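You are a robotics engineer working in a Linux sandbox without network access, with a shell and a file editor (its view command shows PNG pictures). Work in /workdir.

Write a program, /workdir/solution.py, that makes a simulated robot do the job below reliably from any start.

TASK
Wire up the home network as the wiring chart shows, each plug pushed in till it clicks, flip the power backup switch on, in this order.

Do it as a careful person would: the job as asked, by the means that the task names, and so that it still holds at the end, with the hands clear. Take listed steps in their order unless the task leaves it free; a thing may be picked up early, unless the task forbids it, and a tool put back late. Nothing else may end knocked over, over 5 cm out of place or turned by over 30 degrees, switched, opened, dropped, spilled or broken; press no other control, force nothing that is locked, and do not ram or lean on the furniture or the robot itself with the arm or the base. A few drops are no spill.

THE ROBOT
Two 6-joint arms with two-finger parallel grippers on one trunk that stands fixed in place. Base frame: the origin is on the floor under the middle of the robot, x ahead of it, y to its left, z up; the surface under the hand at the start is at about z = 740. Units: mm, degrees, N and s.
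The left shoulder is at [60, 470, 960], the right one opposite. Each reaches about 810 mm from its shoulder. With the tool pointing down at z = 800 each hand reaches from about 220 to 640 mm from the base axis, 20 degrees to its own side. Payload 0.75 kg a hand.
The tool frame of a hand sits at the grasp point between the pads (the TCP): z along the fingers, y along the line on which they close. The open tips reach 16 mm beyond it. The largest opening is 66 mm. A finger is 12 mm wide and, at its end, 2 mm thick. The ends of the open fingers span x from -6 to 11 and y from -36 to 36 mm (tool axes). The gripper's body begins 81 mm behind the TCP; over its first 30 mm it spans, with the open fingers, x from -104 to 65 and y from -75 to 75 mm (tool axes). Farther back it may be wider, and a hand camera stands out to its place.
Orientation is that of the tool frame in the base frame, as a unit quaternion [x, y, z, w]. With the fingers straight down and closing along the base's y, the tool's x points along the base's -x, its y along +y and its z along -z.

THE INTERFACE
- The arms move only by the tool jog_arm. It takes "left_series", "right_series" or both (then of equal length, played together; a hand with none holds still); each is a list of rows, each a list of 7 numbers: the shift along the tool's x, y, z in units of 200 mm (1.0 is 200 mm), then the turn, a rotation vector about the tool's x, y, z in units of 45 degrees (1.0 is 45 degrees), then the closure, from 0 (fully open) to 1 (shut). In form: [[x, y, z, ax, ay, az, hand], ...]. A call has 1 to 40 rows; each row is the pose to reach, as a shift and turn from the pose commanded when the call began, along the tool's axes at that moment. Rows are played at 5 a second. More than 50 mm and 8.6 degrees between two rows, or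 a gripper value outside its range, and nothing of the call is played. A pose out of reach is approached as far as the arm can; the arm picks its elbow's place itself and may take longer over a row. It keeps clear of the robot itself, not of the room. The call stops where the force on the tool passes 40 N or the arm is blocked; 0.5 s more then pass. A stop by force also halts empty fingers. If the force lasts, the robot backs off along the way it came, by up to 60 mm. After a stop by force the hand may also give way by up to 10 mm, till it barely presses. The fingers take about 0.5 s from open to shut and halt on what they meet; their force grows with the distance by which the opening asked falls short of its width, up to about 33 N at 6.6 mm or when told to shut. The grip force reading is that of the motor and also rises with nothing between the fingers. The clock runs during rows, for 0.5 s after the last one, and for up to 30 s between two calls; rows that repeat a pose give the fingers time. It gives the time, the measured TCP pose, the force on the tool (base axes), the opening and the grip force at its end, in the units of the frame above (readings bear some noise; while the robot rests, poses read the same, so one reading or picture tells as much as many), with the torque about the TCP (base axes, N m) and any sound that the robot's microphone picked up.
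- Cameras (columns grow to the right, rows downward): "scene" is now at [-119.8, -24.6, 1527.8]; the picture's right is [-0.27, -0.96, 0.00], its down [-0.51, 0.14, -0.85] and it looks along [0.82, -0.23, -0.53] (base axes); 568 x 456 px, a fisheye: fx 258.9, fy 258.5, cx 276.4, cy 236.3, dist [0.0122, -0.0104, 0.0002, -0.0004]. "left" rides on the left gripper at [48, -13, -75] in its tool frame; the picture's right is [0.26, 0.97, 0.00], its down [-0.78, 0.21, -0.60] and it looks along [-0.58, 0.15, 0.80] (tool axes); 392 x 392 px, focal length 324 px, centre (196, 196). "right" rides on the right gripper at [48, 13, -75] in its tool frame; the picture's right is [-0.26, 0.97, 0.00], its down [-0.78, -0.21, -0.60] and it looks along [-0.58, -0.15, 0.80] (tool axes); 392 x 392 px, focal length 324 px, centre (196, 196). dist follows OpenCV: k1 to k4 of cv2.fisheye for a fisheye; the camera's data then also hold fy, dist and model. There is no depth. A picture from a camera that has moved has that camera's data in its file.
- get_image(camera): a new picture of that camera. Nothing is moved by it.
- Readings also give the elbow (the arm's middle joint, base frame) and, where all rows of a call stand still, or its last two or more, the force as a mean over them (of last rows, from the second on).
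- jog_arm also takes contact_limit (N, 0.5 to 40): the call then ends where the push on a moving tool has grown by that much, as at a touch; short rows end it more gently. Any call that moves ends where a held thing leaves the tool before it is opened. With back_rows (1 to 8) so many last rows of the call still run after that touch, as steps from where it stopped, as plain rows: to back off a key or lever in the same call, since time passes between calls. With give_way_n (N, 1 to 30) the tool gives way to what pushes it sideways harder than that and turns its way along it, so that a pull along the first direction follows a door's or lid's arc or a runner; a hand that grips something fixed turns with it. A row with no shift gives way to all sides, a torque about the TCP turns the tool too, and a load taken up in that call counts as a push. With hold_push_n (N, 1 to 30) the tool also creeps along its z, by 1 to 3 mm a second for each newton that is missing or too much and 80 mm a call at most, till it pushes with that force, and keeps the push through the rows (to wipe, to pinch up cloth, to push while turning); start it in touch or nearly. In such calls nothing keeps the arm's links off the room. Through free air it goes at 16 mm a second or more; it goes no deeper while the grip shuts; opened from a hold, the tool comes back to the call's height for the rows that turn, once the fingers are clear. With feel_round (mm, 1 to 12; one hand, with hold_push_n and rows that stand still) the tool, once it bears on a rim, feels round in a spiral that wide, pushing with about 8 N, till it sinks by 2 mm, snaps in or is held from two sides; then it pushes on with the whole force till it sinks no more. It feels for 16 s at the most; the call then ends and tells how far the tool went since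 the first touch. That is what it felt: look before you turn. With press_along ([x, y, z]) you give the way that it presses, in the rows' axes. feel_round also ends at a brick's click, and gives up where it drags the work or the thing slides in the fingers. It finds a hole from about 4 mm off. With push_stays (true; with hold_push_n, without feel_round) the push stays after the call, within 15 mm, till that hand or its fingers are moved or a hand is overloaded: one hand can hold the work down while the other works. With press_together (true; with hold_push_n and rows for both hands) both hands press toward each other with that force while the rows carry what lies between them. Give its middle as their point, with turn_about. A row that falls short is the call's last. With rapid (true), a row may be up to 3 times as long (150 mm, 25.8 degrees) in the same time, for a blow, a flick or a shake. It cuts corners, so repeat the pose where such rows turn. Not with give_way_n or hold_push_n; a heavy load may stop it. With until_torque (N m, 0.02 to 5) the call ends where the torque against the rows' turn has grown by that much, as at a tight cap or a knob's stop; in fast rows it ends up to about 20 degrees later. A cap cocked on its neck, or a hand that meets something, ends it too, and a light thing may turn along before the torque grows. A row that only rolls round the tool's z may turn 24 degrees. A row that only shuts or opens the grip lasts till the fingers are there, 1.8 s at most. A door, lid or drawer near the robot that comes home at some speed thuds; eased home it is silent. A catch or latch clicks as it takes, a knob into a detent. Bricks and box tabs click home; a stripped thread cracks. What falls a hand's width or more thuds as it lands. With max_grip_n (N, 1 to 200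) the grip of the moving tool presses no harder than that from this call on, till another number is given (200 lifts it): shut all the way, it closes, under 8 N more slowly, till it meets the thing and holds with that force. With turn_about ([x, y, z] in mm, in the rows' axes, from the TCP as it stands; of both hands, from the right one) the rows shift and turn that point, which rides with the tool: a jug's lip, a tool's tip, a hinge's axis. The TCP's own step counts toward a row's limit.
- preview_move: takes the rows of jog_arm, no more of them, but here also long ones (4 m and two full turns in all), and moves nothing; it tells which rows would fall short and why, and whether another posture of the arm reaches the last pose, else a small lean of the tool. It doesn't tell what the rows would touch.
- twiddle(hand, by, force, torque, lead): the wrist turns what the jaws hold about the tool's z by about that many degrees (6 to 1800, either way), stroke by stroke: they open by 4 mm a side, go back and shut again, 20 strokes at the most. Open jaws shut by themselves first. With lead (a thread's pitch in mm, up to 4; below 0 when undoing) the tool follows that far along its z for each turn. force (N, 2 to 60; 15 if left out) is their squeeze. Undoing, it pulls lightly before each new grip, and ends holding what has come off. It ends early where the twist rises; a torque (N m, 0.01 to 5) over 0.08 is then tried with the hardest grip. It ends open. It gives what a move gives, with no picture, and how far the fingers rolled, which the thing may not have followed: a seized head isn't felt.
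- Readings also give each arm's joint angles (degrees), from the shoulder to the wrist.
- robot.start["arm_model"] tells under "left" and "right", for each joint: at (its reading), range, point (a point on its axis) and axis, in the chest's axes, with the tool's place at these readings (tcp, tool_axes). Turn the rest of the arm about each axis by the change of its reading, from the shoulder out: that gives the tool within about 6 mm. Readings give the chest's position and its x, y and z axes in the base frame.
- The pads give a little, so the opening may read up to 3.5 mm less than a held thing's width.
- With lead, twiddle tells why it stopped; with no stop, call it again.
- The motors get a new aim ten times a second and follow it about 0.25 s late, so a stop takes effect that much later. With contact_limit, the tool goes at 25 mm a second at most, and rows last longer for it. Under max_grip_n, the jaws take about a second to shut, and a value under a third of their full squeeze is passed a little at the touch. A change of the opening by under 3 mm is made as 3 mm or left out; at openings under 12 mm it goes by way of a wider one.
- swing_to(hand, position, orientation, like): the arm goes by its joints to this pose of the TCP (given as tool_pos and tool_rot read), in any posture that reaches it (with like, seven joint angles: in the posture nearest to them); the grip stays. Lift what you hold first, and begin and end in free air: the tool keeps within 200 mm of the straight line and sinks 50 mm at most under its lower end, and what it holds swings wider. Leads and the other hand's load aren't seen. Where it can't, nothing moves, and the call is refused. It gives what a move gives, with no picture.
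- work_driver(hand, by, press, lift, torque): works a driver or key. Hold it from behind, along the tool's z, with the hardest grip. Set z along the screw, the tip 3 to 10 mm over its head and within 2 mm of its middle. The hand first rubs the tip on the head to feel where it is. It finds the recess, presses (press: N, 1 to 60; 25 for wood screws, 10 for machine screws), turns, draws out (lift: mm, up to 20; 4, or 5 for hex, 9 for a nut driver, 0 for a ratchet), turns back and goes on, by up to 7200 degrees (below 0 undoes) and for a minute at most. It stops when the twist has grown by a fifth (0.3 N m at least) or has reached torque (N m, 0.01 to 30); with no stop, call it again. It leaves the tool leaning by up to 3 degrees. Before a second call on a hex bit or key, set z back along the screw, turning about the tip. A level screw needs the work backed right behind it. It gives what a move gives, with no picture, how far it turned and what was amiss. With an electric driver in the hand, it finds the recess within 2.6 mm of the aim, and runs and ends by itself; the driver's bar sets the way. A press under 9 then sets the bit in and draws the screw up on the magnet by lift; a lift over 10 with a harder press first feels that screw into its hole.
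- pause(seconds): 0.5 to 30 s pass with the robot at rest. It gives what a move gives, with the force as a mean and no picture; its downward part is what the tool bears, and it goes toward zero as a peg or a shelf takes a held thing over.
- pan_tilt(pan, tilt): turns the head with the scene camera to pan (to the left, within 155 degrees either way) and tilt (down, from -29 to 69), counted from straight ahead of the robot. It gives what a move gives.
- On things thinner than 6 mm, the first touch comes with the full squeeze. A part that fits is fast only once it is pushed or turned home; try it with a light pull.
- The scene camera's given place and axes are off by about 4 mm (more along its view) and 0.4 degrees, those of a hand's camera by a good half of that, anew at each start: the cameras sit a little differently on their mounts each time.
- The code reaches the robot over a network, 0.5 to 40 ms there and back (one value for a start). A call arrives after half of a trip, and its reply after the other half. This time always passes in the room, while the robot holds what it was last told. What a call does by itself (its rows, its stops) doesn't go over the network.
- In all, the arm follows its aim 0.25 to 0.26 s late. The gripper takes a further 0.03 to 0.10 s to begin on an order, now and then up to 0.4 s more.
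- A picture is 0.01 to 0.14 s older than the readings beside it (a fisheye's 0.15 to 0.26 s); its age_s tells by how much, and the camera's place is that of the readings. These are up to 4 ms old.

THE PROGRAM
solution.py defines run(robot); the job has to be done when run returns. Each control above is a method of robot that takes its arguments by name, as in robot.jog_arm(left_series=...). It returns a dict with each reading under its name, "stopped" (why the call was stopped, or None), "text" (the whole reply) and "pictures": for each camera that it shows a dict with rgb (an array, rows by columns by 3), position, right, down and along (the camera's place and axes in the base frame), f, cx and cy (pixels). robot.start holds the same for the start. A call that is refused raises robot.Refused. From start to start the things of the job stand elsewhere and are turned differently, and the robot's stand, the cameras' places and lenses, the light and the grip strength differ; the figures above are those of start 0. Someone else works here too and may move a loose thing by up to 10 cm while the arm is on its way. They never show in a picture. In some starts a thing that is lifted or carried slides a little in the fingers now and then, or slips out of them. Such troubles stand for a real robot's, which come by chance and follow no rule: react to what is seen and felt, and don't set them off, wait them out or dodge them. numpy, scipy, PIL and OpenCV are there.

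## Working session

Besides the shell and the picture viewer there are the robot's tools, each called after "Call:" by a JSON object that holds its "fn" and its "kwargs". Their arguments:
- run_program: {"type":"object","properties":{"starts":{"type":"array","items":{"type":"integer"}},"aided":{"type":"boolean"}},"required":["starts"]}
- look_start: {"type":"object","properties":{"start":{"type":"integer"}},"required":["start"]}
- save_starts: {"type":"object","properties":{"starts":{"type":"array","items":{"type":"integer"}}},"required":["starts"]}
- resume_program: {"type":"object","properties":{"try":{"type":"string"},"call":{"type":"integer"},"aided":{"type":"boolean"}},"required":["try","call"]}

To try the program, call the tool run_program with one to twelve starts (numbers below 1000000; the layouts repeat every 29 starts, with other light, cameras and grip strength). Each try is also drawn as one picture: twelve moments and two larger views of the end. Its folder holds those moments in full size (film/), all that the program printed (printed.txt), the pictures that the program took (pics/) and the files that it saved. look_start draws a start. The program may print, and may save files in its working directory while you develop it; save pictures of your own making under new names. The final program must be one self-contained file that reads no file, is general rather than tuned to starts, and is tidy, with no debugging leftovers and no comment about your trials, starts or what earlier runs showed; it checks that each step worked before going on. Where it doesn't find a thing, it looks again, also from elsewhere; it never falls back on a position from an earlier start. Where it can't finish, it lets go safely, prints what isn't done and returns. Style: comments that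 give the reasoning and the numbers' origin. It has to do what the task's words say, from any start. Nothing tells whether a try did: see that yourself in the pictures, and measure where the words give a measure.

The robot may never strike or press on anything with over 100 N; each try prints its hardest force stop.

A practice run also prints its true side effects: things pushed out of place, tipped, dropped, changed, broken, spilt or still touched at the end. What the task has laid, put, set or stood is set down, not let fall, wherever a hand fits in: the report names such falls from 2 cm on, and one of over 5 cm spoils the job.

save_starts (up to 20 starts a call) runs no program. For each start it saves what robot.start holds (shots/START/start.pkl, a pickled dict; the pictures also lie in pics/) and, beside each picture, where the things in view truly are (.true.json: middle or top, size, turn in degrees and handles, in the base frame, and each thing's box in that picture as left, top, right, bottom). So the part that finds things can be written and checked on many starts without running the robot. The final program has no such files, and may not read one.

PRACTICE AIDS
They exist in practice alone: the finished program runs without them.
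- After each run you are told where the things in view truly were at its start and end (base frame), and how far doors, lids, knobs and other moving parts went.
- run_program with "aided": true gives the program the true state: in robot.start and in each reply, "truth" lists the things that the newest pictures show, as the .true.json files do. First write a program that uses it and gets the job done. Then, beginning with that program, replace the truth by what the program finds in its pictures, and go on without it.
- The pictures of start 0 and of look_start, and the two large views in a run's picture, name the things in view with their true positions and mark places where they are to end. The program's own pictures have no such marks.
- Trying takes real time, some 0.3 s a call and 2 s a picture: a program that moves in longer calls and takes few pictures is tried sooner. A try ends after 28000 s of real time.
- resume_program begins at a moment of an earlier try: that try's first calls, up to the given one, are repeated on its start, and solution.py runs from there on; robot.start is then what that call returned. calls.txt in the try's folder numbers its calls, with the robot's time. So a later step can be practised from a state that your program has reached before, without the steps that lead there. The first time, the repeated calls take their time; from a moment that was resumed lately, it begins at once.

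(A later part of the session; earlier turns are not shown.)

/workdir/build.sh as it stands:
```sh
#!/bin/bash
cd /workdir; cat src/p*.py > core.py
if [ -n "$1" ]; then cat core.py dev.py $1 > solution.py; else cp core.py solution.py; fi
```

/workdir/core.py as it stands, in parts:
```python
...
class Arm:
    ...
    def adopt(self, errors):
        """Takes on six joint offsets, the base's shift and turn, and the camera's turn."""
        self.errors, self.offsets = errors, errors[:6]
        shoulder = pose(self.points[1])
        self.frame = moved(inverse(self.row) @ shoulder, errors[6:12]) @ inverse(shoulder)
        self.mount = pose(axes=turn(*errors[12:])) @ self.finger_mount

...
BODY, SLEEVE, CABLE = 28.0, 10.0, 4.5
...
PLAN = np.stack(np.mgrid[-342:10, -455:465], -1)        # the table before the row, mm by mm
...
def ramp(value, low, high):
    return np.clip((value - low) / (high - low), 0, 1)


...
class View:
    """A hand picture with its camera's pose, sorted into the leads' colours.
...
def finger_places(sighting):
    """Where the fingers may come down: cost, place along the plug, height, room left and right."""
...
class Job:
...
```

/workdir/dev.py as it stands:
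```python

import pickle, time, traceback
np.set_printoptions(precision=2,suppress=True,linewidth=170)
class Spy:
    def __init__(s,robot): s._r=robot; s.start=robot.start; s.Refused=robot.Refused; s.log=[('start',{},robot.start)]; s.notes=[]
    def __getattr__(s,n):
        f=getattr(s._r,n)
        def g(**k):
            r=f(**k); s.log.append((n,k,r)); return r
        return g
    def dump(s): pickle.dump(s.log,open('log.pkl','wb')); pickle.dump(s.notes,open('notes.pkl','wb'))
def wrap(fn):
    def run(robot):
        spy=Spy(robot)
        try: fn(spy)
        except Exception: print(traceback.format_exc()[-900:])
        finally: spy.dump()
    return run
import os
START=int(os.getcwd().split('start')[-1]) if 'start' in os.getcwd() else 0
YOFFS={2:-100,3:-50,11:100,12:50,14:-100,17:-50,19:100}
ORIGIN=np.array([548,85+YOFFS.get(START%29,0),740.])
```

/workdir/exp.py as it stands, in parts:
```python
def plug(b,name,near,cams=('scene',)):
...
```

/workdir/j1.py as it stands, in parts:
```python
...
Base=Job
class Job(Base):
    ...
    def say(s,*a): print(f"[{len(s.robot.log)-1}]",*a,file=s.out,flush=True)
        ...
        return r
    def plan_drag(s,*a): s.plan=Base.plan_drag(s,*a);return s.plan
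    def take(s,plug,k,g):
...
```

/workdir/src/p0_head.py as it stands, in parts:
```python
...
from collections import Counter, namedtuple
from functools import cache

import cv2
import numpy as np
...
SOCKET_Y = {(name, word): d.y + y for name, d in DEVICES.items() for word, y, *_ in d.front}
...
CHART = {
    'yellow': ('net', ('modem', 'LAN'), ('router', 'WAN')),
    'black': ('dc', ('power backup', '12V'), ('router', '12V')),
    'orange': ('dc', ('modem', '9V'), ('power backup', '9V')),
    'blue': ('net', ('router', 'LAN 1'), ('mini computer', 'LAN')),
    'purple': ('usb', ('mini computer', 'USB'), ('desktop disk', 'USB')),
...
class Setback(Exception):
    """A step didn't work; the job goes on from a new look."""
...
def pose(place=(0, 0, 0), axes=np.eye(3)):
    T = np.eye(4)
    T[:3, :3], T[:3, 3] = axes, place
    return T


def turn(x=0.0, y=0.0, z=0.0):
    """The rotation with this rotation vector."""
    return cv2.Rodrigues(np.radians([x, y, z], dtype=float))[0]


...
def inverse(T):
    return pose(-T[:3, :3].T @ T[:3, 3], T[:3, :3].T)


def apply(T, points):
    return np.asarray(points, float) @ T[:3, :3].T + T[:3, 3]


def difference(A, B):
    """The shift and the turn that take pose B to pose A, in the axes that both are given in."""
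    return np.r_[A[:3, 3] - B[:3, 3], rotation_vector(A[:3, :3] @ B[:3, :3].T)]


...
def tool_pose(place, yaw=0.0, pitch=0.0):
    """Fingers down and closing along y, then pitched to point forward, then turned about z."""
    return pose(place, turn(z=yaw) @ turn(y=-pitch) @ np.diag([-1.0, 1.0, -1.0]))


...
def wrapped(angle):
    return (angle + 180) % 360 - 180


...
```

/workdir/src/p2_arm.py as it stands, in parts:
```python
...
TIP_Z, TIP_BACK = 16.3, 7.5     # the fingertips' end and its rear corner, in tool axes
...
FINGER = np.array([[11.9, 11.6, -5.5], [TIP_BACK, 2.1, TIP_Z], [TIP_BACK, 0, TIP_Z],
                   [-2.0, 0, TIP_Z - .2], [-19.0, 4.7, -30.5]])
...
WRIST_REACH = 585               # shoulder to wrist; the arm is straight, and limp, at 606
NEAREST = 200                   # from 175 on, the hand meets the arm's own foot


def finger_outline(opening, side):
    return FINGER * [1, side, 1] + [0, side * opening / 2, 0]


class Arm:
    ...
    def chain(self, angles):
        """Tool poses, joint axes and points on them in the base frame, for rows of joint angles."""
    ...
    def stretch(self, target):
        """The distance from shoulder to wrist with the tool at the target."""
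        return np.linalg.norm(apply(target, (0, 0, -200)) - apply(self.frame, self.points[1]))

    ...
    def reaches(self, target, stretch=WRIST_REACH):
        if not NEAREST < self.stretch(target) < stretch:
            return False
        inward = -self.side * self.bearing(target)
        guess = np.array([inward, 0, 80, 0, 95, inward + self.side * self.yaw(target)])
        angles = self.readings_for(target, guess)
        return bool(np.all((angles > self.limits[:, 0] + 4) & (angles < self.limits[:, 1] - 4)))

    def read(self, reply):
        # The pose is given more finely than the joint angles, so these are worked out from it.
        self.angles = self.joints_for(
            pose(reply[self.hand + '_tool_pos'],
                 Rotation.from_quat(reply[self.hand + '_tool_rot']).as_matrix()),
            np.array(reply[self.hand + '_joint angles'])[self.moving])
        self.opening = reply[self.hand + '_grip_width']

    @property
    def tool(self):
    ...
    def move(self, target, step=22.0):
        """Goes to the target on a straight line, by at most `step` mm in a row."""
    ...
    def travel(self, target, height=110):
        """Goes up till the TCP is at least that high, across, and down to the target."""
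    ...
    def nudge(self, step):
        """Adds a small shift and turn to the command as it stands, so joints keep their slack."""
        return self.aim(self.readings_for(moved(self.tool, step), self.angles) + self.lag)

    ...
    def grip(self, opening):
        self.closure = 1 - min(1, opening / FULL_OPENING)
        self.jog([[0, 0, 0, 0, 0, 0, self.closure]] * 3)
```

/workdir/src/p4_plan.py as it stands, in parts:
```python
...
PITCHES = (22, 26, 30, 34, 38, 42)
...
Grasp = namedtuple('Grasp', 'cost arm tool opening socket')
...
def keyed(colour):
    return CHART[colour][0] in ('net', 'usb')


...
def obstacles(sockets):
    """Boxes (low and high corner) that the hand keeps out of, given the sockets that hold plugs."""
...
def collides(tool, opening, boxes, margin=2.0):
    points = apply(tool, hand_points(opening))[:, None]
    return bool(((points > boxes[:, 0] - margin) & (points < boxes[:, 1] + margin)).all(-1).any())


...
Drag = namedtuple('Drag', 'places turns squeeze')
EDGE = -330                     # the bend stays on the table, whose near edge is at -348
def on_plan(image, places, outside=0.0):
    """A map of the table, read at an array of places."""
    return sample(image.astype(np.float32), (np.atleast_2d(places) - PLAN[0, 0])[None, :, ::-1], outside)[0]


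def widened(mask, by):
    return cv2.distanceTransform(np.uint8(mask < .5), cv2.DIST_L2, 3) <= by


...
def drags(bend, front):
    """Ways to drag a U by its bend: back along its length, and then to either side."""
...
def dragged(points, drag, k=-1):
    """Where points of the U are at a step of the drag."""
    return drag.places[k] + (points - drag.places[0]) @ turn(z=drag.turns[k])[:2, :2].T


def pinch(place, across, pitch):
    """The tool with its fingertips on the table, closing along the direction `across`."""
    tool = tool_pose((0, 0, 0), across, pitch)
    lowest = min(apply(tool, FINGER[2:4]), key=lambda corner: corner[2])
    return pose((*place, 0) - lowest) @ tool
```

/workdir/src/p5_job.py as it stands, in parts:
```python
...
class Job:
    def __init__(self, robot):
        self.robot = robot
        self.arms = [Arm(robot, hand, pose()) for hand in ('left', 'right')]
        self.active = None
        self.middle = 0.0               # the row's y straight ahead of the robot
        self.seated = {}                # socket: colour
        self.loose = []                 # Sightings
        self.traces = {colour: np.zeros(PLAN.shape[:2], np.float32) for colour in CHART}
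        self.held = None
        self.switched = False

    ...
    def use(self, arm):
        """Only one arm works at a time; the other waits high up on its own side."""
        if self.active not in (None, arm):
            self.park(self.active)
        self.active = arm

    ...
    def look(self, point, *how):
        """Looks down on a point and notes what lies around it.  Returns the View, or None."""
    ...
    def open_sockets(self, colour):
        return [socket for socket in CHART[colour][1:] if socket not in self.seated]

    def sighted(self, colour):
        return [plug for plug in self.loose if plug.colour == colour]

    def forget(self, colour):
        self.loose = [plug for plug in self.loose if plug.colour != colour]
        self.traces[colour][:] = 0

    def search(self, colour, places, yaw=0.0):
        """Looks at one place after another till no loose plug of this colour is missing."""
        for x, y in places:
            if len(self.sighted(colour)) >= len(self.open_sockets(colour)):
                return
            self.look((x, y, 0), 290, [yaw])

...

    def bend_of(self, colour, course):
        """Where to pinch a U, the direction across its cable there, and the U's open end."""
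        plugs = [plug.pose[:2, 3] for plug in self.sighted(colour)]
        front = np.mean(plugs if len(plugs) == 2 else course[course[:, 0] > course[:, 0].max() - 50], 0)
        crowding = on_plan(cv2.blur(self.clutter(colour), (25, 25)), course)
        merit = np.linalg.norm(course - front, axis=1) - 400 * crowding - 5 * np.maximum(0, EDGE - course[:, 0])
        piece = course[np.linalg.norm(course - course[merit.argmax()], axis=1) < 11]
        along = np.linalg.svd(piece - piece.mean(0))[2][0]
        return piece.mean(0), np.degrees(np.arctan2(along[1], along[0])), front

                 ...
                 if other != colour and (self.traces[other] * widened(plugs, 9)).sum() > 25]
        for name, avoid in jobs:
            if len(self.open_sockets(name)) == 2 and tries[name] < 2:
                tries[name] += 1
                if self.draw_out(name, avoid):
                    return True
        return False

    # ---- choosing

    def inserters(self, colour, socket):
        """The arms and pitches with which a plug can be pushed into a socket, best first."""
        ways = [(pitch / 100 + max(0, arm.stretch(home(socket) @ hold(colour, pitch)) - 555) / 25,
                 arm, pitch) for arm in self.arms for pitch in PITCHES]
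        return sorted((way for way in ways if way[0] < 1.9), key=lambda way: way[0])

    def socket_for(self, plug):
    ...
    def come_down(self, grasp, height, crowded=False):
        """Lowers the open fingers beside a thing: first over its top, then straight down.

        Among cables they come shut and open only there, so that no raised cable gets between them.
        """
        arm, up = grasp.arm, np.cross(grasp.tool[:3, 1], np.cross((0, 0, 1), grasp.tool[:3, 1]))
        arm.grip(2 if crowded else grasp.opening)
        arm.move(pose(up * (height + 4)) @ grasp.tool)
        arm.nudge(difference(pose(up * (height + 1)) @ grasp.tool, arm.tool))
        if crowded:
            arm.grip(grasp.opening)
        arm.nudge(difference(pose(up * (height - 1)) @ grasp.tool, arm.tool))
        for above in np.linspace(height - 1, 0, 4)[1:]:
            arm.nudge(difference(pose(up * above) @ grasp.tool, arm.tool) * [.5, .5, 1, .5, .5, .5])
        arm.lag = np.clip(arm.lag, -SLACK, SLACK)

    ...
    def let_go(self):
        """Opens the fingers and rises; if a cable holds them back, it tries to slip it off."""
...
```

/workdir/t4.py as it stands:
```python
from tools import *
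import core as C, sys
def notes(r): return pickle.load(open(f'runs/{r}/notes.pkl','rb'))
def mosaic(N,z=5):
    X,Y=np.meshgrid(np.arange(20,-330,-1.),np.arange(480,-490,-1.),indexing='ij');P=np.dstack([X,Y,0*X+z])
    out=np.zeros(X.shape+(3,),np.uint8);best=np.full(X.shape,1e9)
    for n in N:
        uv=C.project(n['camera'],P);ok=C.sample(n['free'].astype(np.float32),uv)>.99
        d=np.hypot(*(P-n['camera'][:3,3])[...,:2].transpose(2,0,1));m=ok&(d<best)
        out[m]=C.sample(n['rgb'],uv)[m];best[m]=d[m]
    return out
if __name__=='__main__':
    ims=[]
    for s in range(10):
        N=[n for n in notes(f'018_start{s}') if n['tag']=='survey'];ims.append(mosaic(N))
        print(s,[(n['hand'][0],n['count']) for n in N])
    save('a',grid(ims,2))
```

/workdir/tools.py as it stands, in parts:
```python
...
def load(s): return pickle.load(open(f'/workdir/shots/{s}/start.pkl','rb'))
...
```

```bash
cd /workdir; cat t15.py t21.py; python t15.py 022 0 5 7 4
```

```text
from t4 import *
ims=[]
run=sys.argv[1]
for s in sys.argv[2:]:
    N=notes(f'{run}_start{s}');k=[i for i,n in enumerate(N) if n['tag']=='take'][0]
    m=mosaic([n for n in N[:k] if n['tag']=='look'][:-1])
    m=(255*(m/255.)**.7).astype(np.uint8)
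    for y in C.SOCKET_Y.values(): cv2.circle(m,(int(480-y),10),4,(255,255,255),-1)
    cv2.putText(m,f's{s}',(3,340),0,.7,(255,255,0),2)
    ims.append(cv2.resize(m,None,fx=.8,fy=.8,interpolation=cv2.INTER_AREA))
save('a',grid(ims,2))
from t4 import *
ims=[]
run=sys.argv[1]
for s in sys.argv[2:]:
    N=notes(f'{run}_start{s}')
    X,Y=np.meshgrid(np.arange(20,-350,-1.),np.arange(480,-490,-1.),indexing='ij');P=np.dstack([X,Y,0*X+np.interp(X,[-140,-38],[3,40])])
    m=np.zeros(X.shape+(3,),np.uint8)
    for n in N:
        if n['tag']!='look': continue
        uv=C.project(n['camera'],P);ok=C.sample(n['free'].astype(np.float32),uv)>.99
        ok&=np.hypot(*(P-n['camera'][:3,3])[...,:2].transpose(2,0,1))<n['camera'][2,3]*.9
        m[ok]=C.sample(n['rgb'],uv)[ok]
    m=(255*(m/255.)**.7).astype(np.uint8)
    for y in C.SOCKET_Y.values(): cv2.circle(m,(int(480-y),10),4,(255,255,255),-1)
    for x in (-100,-200,-300): cv2.line(m,(0,20-x),(970,20-x),(255,255,255),1)
    cv2.putText(m,f's{s}',(3,340),0,.7,(255,255,0),2)
    ims.append(cv2.resize(m,None,fx=.8,fy=.8,interpolation=cv2.INTER_AREA))
save('a',grid(ims,2))
```

View /workdir/v/a.png

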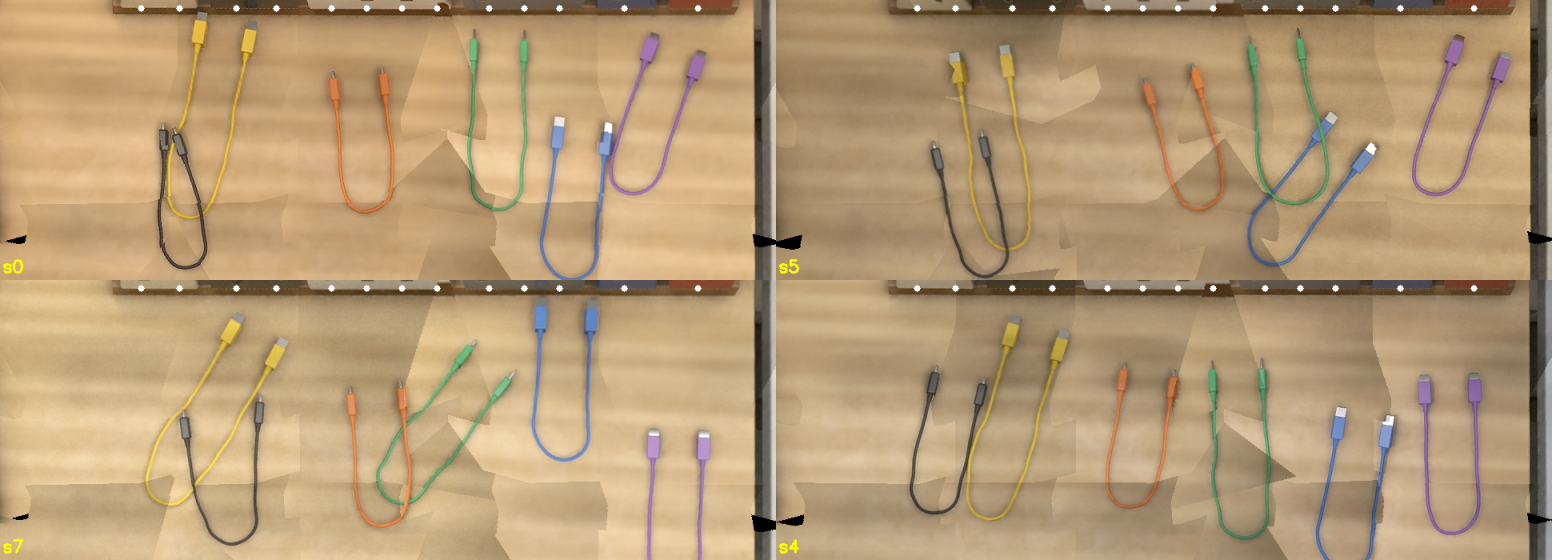

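```bash
cd /workdir; cp -r src src_022; python - <<'E'
import re
def sub(f,a,b,n=1):
    s=open(f).read(); assert s.count(a)>=1,(f,a); open(f,'w').write(s.replace(a,b,n))
A='src/p2_arm.py'
sub(A,"""NEAREST = 200                   # from 175 on, the hand meets the arm's own foot
""","""NEAREST = 200                   # from 175 on, the hand meets the arm's own foot
# The robot keeps its gripper clear of its trunk.  By preview_move, these points of the gripper's
# body have to stay ahead of x = 186 in the base frame; the joints' slack adds 5 mm to that.
TRUNK_X = 191
GRIPPER = [(x, y, z) for x, y in ((45, 0), (0, 75), (0, -75), (-104, 0)) for z in (-81, -111)]
""")
sub(A,"""        return bool(np.all((angles > self.limits[:, 0] + 4) & (angles < self.limits[:, 1] - 4)))
""","""        return (np.all((angles > self.limits[:, 0] + 4) & (angles < self.limits[:, 1] - 4))
                and apply(self.chain(angles)[0][0], GRIPPER)[:, 0].min() > TRUNK_X)
""")
sub(A,"""        self.opening = reply[self.hand + '_grip_width']
""","""        self.opening = reply[self.hand + '_grip_width']
        self.support = reply[self.hand + '_force'][2]
""")
P='src/p4_plan.py'
s=open(P).read()
i=s.index('def pinch(')
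s=s[:i]+'''def pinch(place, yaw, pitch, lean):
    """The tool with its fingertips on the table at a place, leaning toward the row by `lean`."""
    tool = pose(axes=turn(y=lean)) @ tool_pose((0, 0, 0), yaw, pitch)
    lowest = min(apply(tool, FINGER[2:4]), key=lambda corner: corner[2])
    return pose((*place, 0) - lowest) @ tool
'''
open(P,'w').write(s)
J='src/p5_job.py'
s=open(J).read()
i=s.index('    def bend_of(');j=s.index('    # ---- choosing')
s=s[:i]+'''    def open_end(self, colour):
        """The place midway between a loose lead's plugs."""
        plugs, course = [plug.pose[:2, 3] for plug in self.sighted(colour)], self.course(colour)
        return np.mean(plugs if len(plugs) == 2 else course[course[:, 0] > course[:, 0].max() - 50], 0)

    def pinch_pose(self, arm, place, yaw, pitch, leans):
        """The hand on a cable; near the robot it has to lean away from the trunk.  Or None."""
        tools = (pinch(place, yaw, pitch, lean) for lean in leans)
        return next((tool for tool in tools if arm.reaches(tool, WRIST_REACH - 10)
                     and not collides(tool, 20, obstacles([]))), None)

    def pinches(self, colour, arms):
        """Ways to pinch a U near its bend, best first: arm, place, the hand's yaw and pitch."""
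        course = self.course(colour)
        merit = (np.linalg.norm(course - self.open_end(colour), axis=1)
                 - 400 * on_plan(cv2.blur(self.clutter(colour), (25, 25)), course)
                 - 5 * np.maximum(0, EDGE - course[:, 0]))
        for place in self.bad_pinches:
            merit[np.linalg.norm(course - place, axis=1) < 15] = 0
        while merit.max() > 80:         # nearer to the plugs, the U no longer follows as a whole
            distance = np.linalg.norm(course - course[merit.argmax()], axis=1)
            merit[distance < 11] = 0
            piece = course[distance < 11]
            place = piece.mean(0)
            along = np.linalg.svd(piece - place)[2][0]
            direction = np.degrees(np.arctan2(along[1], along[0]))
            order = sorted(arms, key=lambda arm: -arm.side * (place[1] - self.middle))
            for pitch, arm in product((0, 20, -20, 35), order):
                # Of the two ways round, the one that points away from the arm's own side.
                yaw = wrapped(2 * (direction + 70 * arm.side)) / 2 - 70 * arm.side
                # Leaning by more than 10 degrees, the upper finger would pass over the cable.
                if self.pinch_pose(arm, place, yaw, pitch, (0, 10)) is not None:
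                    yield arm, place, yaw, pitch

    def useful_drags(self, colour, bend, avoid):
        """The drags that leave a lead's plugs easier to take than now, best first.

        The lead has to get off the places that are marked in the map `avoid`.
        """
        course, front, clutter = self.course(colour), self.open_end(colour), self.clutter(colour)
        ends = course[np.linalg.norm(course - bend, axis=1) > np.linalg.norm(front - bend) - 35]
        crowding = cv2.blur(clutter, (41, 41))
        goal = np.array([0, np.mean([SOCKET_Y[socket] for socket in CHART[colour][1:]])])
        helper = self.inserters(colour, CHART[colour][1])[0][1]

        def trouble(drag):
            plugs, whole = dragged(ends[::8], drag), dragged(course[::8], drag)
            pointing = dragged(front, drag) - drag.places[-1]
            tool = tool_pose((*plugs.mean(0), 20), np.degrees(np.arctan2(pointing[1], pointing[0])), PITCHES[0])
            # The second end stays where it lies if that is within 270 mm of the sockets.
            return (30 * on_plan(crowding, plugs, 1).mean() + 6 * on_plan(clutter, whole, 1).mean()
                    + max(0, np.linalg.norm(plugs.mean(0) - goal) - 270) / 50
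                    + ramp(helper.stretch(tool), WRIST_REACH - 60, WRIST_REACH)
                    + 3 * ramp(plugs[:, 0].min(), EDGE + 70, EDGE + 20)
                    + min(5, on_plan(avoid, whole).sum()))

        def effort(drag):
            sweeping = np.mean([on_plan(clutter, dragged(course[::8], drag, k)).mean() for k in (12, 18, 24)])
            return (.5 + np.linalg.norm(np.diff(drag.places, axis=0), axis=1).sum() / 600
                    + drag.squeeze / 15 + 3 * sweeping)

        as_it_lies = trouble(Drag([bend], [0], 0))
        options = [(trouble(drag) + effort(drag), drag) for drag in drags(bend, front)]
        return [drag for cost, drag in sorted(options, key=lambda option: option[0])[:25] if cost < as_it_lies]

    def plan_drag(self, colour, avoid, arms):
        """The arm and its poses for dragging a lead to a better place, or None."""
        if len(self.course(colour)) < 400:      # less than a third of a lead
            return None
        for arm, bend, yaw, pitch in islice(self.pinches(colour, arms), 4):
            for drag in self.useful_drags(colour, bend, avoid):
                tools = [self.pinch_pose(arm, drag.places[k], yaw + drag.turns[k], pitch, (0, 10, 20, 30))
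                         for k in (0, 7, 15, 23, 31)]
                if all(tool is not None for tool in tools):
                    return arm, tools
        return None

    def draw_out(self, colour, avoid):
        """Drags a lead by its bend, if that helps.  Tells whether it touched the lead."""
        plan = self.plan_drag(colour, avoid, self.arms)
        if plan:
            arm, tools = plan
            self.look((*tools[0][:2, 3], 0), 220, [arm.yaw(tools[0])], [arm])
            plan = self.plan_drag(colour, avoid, [arm])
        if plan is None:
            return False
        arm, tools = plan
        front = self.open_end(colour)
        try:
            self.drag(arm, tools)
        except Setback as setback:
            print(f'{colour} lead: {setback}')
            self.bad_pinches.append(tools[0][:2, 3])
        bend = apply(arm.tool, (0, 0, TIP_Z))[:2]
        plugs = apply(arm.tool @ inverse(tools[0]), (*front, 0))[:2]
        self.forget(colour)
        self.let_go()
        self.look((*(bend + 2 * plugs) / 3, 0), 290)
        self.look((*(2 * bend + plugs) / 3, 0), 290)
        self.search(colour, [plugs, front])
        return True

    def drag(self, arm, tools):
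        self.use(arm)
        arm.travel(pose((0, 0, 30)) @ tools[0], 90)
        self.come_down(Grasp(0, arm, pose((0, 0, -1)) @ tools[0], 18, None), CABLE + 3)
        arm.grip(0)
        if not 1 < arm.opening < CABLE + 2:
            raise Setback(f'the fingers closed to {arm.opening:.1f} mm on the cable')
        for tool in tools:              # high enough for the fingertips to pass over plugs
            if np.linalg.norm(difference(pose((0, 0, 18)) @ tool, arm.tool)) > 10:
                arm.move(pose((0, 0, 18)) @ tool, step=12)
        arm.move(pose((0, 0, 4)) @ tools[-1], step=5)

    def make_room(self, colour, tries):
        """Drags a lead into the open, or another one off its plugs.  Tells whether it did."""
        # Only a plug, or cables side by side, fill two thirds of such a square.
        plugs = cv2.blur(self.traces[colour], (13, 13)) > .67
        hampered = [plug for plug in self.sighted(colour) if plug.covered.any() or plug.room.min() < 4]
        jobs = [] if keyed(colour) else [(colour, np.zeros_like(plugs))]
        if hampered or len(self.sighted(colour)) < len(self.open_sockets(colour)):
            jobs += [(other, widened(plugs, 25)) for other in CHART
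                     if other != colour and (self.traces[other] * widened(plugs, 9)).sum() > 25]
        for name, avoid in jobs:
            if len(self.open_sockets(name)) == 2 and tries[name] < 2 and self.draw_out(name, avoid):
                tries[name] += 1
                return True
        return False

'''+s[j:]
s=s.replace("""        self.held = None
        self.switched""","""        self.bad_pinches = []           # places at which a cable could not be gripped
        self.held = None
        self.switched""")
s=s.replace("""        for above in np.linspace(height - 1, 0, 4)[1:]:
            arm.nudge(difference(pose(up * above) @ grasp.tool, arm.tool) * [.5, .5, 1, .5, .5, .5])
""","""        free = arm.support
        for above in np.linspace(height - 1, 0, 4)[1:]:
            if arm.support < free + 8:
                arm.nudge(difference(pose(up * above) @ grasp.tool, arm.tool) * [.5, .5, 1, .5, .5, .5])
        for _ in range(3):              # fingers that bear on the table can't shut
            if arm.support > free + 8:
                arm.nudge(np.r_[up, 0, 0, 0])
""")
open(J,'w').write(s)
sub('src/p0_head.py',"from functools import cache\n","from functools import cache\nfrom itertools import islice, product\n")
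s=open('j1.py').read()
s=s.replace("""    def plan_drag(s,*a)""","""    def drag(s,*a):
        try: return Base.drag(s,*a)
        except Setback as e: s.say('DRAG  SETBACK',e);raise
    def plan_drag(s,*a)""")
open('j1.py','w').write(s)
E
./build.sh j1.py; python -c "import core"; grep -n "bend_of" -r src j1.py
```

```text
(no output)
```

```bash
cd /workdir; python - <<'E'
def sub(f,a,b,n=1):
    s=open(f).read(); assert s.count(a)>=1,(f,a); open(f,'w').write(s.replace(a,b,n))
J='src/p5_job.py'
sub(J,"""            if len(self.open_sockets(name)) == 2 and tries[name] < 2 and self.draw_out(name, avoid):
                tries[name] += 1
                return True
""","""            if len(self.open_sockets(name)) == 2 and tries[name] < 3:
                tries[name] += 1
                if self.draw_out(name, avoid):
                    return True
""")
sub(J,"""        for arm, bend, yaw, pitch in islice(self.pinches(colour, arms), 4):
            for drag in self.useful_drags(colour, bend, avoid):
""","""        for arm, bend, yaw, pitch in islice(self.pinches(colour, arms), 6):
            options = self.useful_drags(colour, bend, avoid)
            if not options:
                break
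            for drag in options:
""")
E
./build.sh j1.py; cat t20.py; cat t4.py | head -30
```

```text
from t18 import *
D=pickle.load(open('takes.pkl','rb'));E=pickle.load(open('E.pkl','rb'))
idx=[i for i in np.argsort(-np.abs(E[:,0,3]))[:8]]
def crop(n,col,P,T,S=5):
    c=C.project(n['camera'],P[:3,3]).round().astype(int);r=58
    im=np.pad(n['rgb'],((r,r),(r,r),(0,0)))[c[1]:c[1]+2*r,c[0]:c[0]+2*r];S=3.2
    im=cv2.resize(im,None,fx=S,fy=S,interpolation=cv2.INTER_CUBIC);im=(255*(im/255.)**.7).astype(np.uint8)
    for Q,cc in ((P,(255,255,255)),):
        for part in C.solids(col):
            p=(C.project(n['camera'],C.apply(Q,part))-c+r+.5)*S-.5
            cv2.polylines(im,[np.round(cv2.convexHull(p.astype(np.float32))[:,0]*4).astype(np.int32)],True,cc,1,cv2.LINE_AA,2)
    return im
ims=[]
for i in idx[:6]:
    k,col,g,a,b,h=D[i];P,ag=C.fit_lying(col,[V(a),V(b)],g,8,0)
    for n in (a,b):
        im=crop(n,col,P,None);cv2.putText(im,f'{k} e{E[i,0,3]:.0f} true{E[i,0,4]:.0f} {ag:.2f}',(3,14),0,.5,(255,255,0),1);ims.append(im)
save('a',grid(ims,4))
from tools import *
import core as C, sys
def notes(r): return pickle.load(open(f'runs/{r}/notes.pkl','rb'))
def mosaic(N,z=5):
    X,Y=np.meshgrid(np.arange(20,-330,-1.),np.arange(480,-490,-1.),indexing='ij');P=np.dstack([X,Y,0*X+z])
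    out=np.zeros(X.shape+(3,),np.uint8);best=np.full(X.shape,1e9)
    for n in N:
        uv=C.project(n['camera'],P);ok=C.sample(n['free'].astype(np.float32),uv)>.99
        d=np.hypot(*(P-n['camera'][:3,3])[...,:2].transpose(2,0,1));m=ok&(d<best)
        out[m]=C.sample(n['rgb'],uv)[m];best[m]=d[m]
    return out
if __name__=='__main__':
    ims=[]
    for s in range(10):
        N=[n for n in notes(f'018_start{s}') if n['tag']=='survey'];ims.append(mosaic(N))
        print(s,[(n['hand'][0],n['count']) for n in N])
    save('a',grid(ims,2))
```

```bash
cd /workdir; cat > t22.py <<'E'
from t4 import *
import time
class R: pass
def job_at(run,upto):
    L=pickle.load(open(f'runs/{run}/log.pkl','rb'));N=notes(run)
    r=R();r.start=L[0][2];J=C.Job(r);row=C.pose(N[0]['origin']);J.middle=-row[1,3]
    for a in J.arms: a.row=row;a.adopt(a.errors)
    J.face=lambda *a,**k:True
    for n in N:
        if n['call']>upto: break
        J.seated=dict(n['seated'])
        if n['tag']!='look': continue
        J.observe=lambda n=n:C.View(n['rgb'],n['camera'],n['free'])
        J.look((0,0,0))
    return J
if __name__=='__main__':
    for run,col,upto in [a.split(':') for a in sys.argv[1:]]:
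        J=job_at(run,int(upto));t=time.time()
        print(run,col,[(a.hand,p.round(),round(y),q) for a,p,y,q in C.islice(J.pinches(col,J.arms),3)],round(time.time()-t,1))
        y=J.traces['yellow'];avoid=np.zeros(y.shape,bool)
        t=time.time();p=J.plan_drag(col,avoid,J.arms)
        print('  ',p and (p[0].hand,[(T[:3,3].round().tolist(),round(p[0].yaw(T)),round(np.degrees(np.arcsin(-T[0,2])))) for T in p[1]]),round(time.time()-t,1))
        print('  plugmask',{c:int((cv2.blur(J.traces[c],(13,13))>.67).sum()) for c in C.CHART},[(p.colour[:3],int(p.covered.sum()),int(p.room.min())) for p in J.loose])
E
python t22.py 022_start0:black:75 022_start5:black:80 022_start7:black:75 022_start4:green:740
```

```text
022_start0 black [('left', array([-309.,  239.]), -61, -20), ('left', array([-311.,  261.]), -112, 20), ('left', array([-311.,  261.]), -112, 35)] 0.1
   ('left', [([-305.0, 235.0, 15.0], -65, 19), ([-305.0, 235.0, 15.0], -65, 19), ([-297.0, 166.0, 16.0], -36, 16), ([-286.0, 98.0, 16.0], -16, 19), ([-276.0, 29.0, 16.0], -2, 20)]) 0.2
  plugmask {'yellow': 1093, 'black': 153, 'orange': 594, 'blue': 578, 'purple': 700, 'green': 248} [('pur', 0, 14), ('pur', 0, 14), ('blu', 0, 0), ('blu', 0, 14), ('gre', 0, 14), ('gre', 0, 14), ('ora', 0, 14), ('ora', 0, 14), ('yel', 0, 14), ('yel', 1, 14), ('bla', 4, 0), ('bla', 0, 0)]
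022_start5 black [('left', array([-318.,  205.]), -56, -20), ('left', array([-310.,  197.]), -36, 0), ('left', array([-310.,  197.]), -36, -20)] 0.1
   None 0.2
  plugmask {'yellow': 735, 'black': 229, 'orange': 495, 'blue': 405, 'purple': 695, 'green': 269} [('yel', 0, 14), ('bla', 0, 10), ('bla', 0, 14), ('blu', 0, 14), ('pur', 0, 14), ('pur', 0, 14), ('blu', 7, 3), ('gre', 0, 14), ('gre', 0, 14), ('ora', 0, 14), ('ora', 0, 14), ('yel', 0, 14)]
022_start7 black [('left', array([-307.,  200.]), -108, 20), ('left', array([-307.,  200.]), -108, 35), ('left', array([-304.,  176.]), -60, 0)] 0.0
   ('left', [([-304.0, 199.0, 18.0], -104, 15), ([-321.0, 198.0, 16.0], -95, 34), ([-321.0, 198.0, 16.0], -95, 34), ([-321.0, 198.0, 16.0], -95, 34), ([-321.0, 198.0, 16.0], -95, 34)]) 0.2
  plugmask {'yellow': 974, 'black': 166, 'orange': 479, 'blue': 630, 'purple': 607, 'green': 348} [('pur', 0, 14), ('pur', 0, 14), ('blu', 0, 14), ('blu', 2, 14), ('gre', 0, 14), ('ora', 0, 14), ('ora', 0, 9), ('gre', 0, 14), ('yel', 0, 14), ('yel', 0, 14), ('bla', 12, 7), ('bla', 7, 2)]
022_start4 green [('left', array([-301., -108.]), -84, 0), ('right', array([-301., -108.]), 96, 20), ('right', array([-301., -108.]), 96, 35)] 0.1
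   ('left', [([-297.0, -115.0, 16.0], -84, 10), ([-322.0, -108.0, 14.0], -85, 30), ([-323.0, -47.0, 15.0], -102, 30), ([-325.0, 24.0, 16.0], -119, 30), ([-327.0, 95.0, 17.0], -133, 30)]) 0.7
  plugmask {'yellow': 0, 'black': 0, 'orange': 471, 'blue': 134, 'purple': 327, 'green': 284} [('pur', 0, 14), ('blu', 0, 14), ('gre', 0, 14), ('ora', 0, 14), ('ora', 0, 14), ('gre', 0, 14)]
```

```bash
cd /workdir; python - <<'E'
def sub(f,a,b,n=1):
    s=open(f).read(); assert s.count(a)>=1,(f,a); open(f,'w').write(s.replace(a,b,n))
J='src/p5_job.py'
sub(J,"""        plugs = cv2.blur(self.traces[colour], (13, 13)) > .67
        hampered = [plug for plug in self.sighted(colour) if plug.covered.any() or plug.room.min() < 4]
        jobs = [] if keyed(colour) else [(colour, np.zeros_like(plugs))]
        if hampered or len(self.sighted(colour)) < len(self.open_sockets(colour)):
            jobs += [(other, widened(plugs, 25)) for other in CHART
                     if other != colour and (self.traces[other] * widened(plugs, 9)).sum() > 25]
""","""        plugs = cv2.blur(self.traces[colour], (13, 13)) > .67
        hampered = plugs & (len(self.sighted(colour)) < len(self.open_sockets(colour)))
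        for plug in self.sighted(colour):
            if min(place[0] for place in finger_places(plug)) > 2:
                hampered |= np.linalg.norm(PLAN - plug.pose[:2, 3], axis=-1) < BODY / 2
        jobs = [] if keyed(colour) else [(colour, np.zeros_like(plugs))]
        jobs += [(other, widened(plugs, 25)) for other in CHART
                 if other != colour and (self.traces[other] * widened(hampered, 9)).sum() > 25]
""")
E
./build.sh j1.py; python -c "
import core as C,numpy as np
print(C.widened(np.zeros((50,50),bool),9).sum())"
```

```text
0
```

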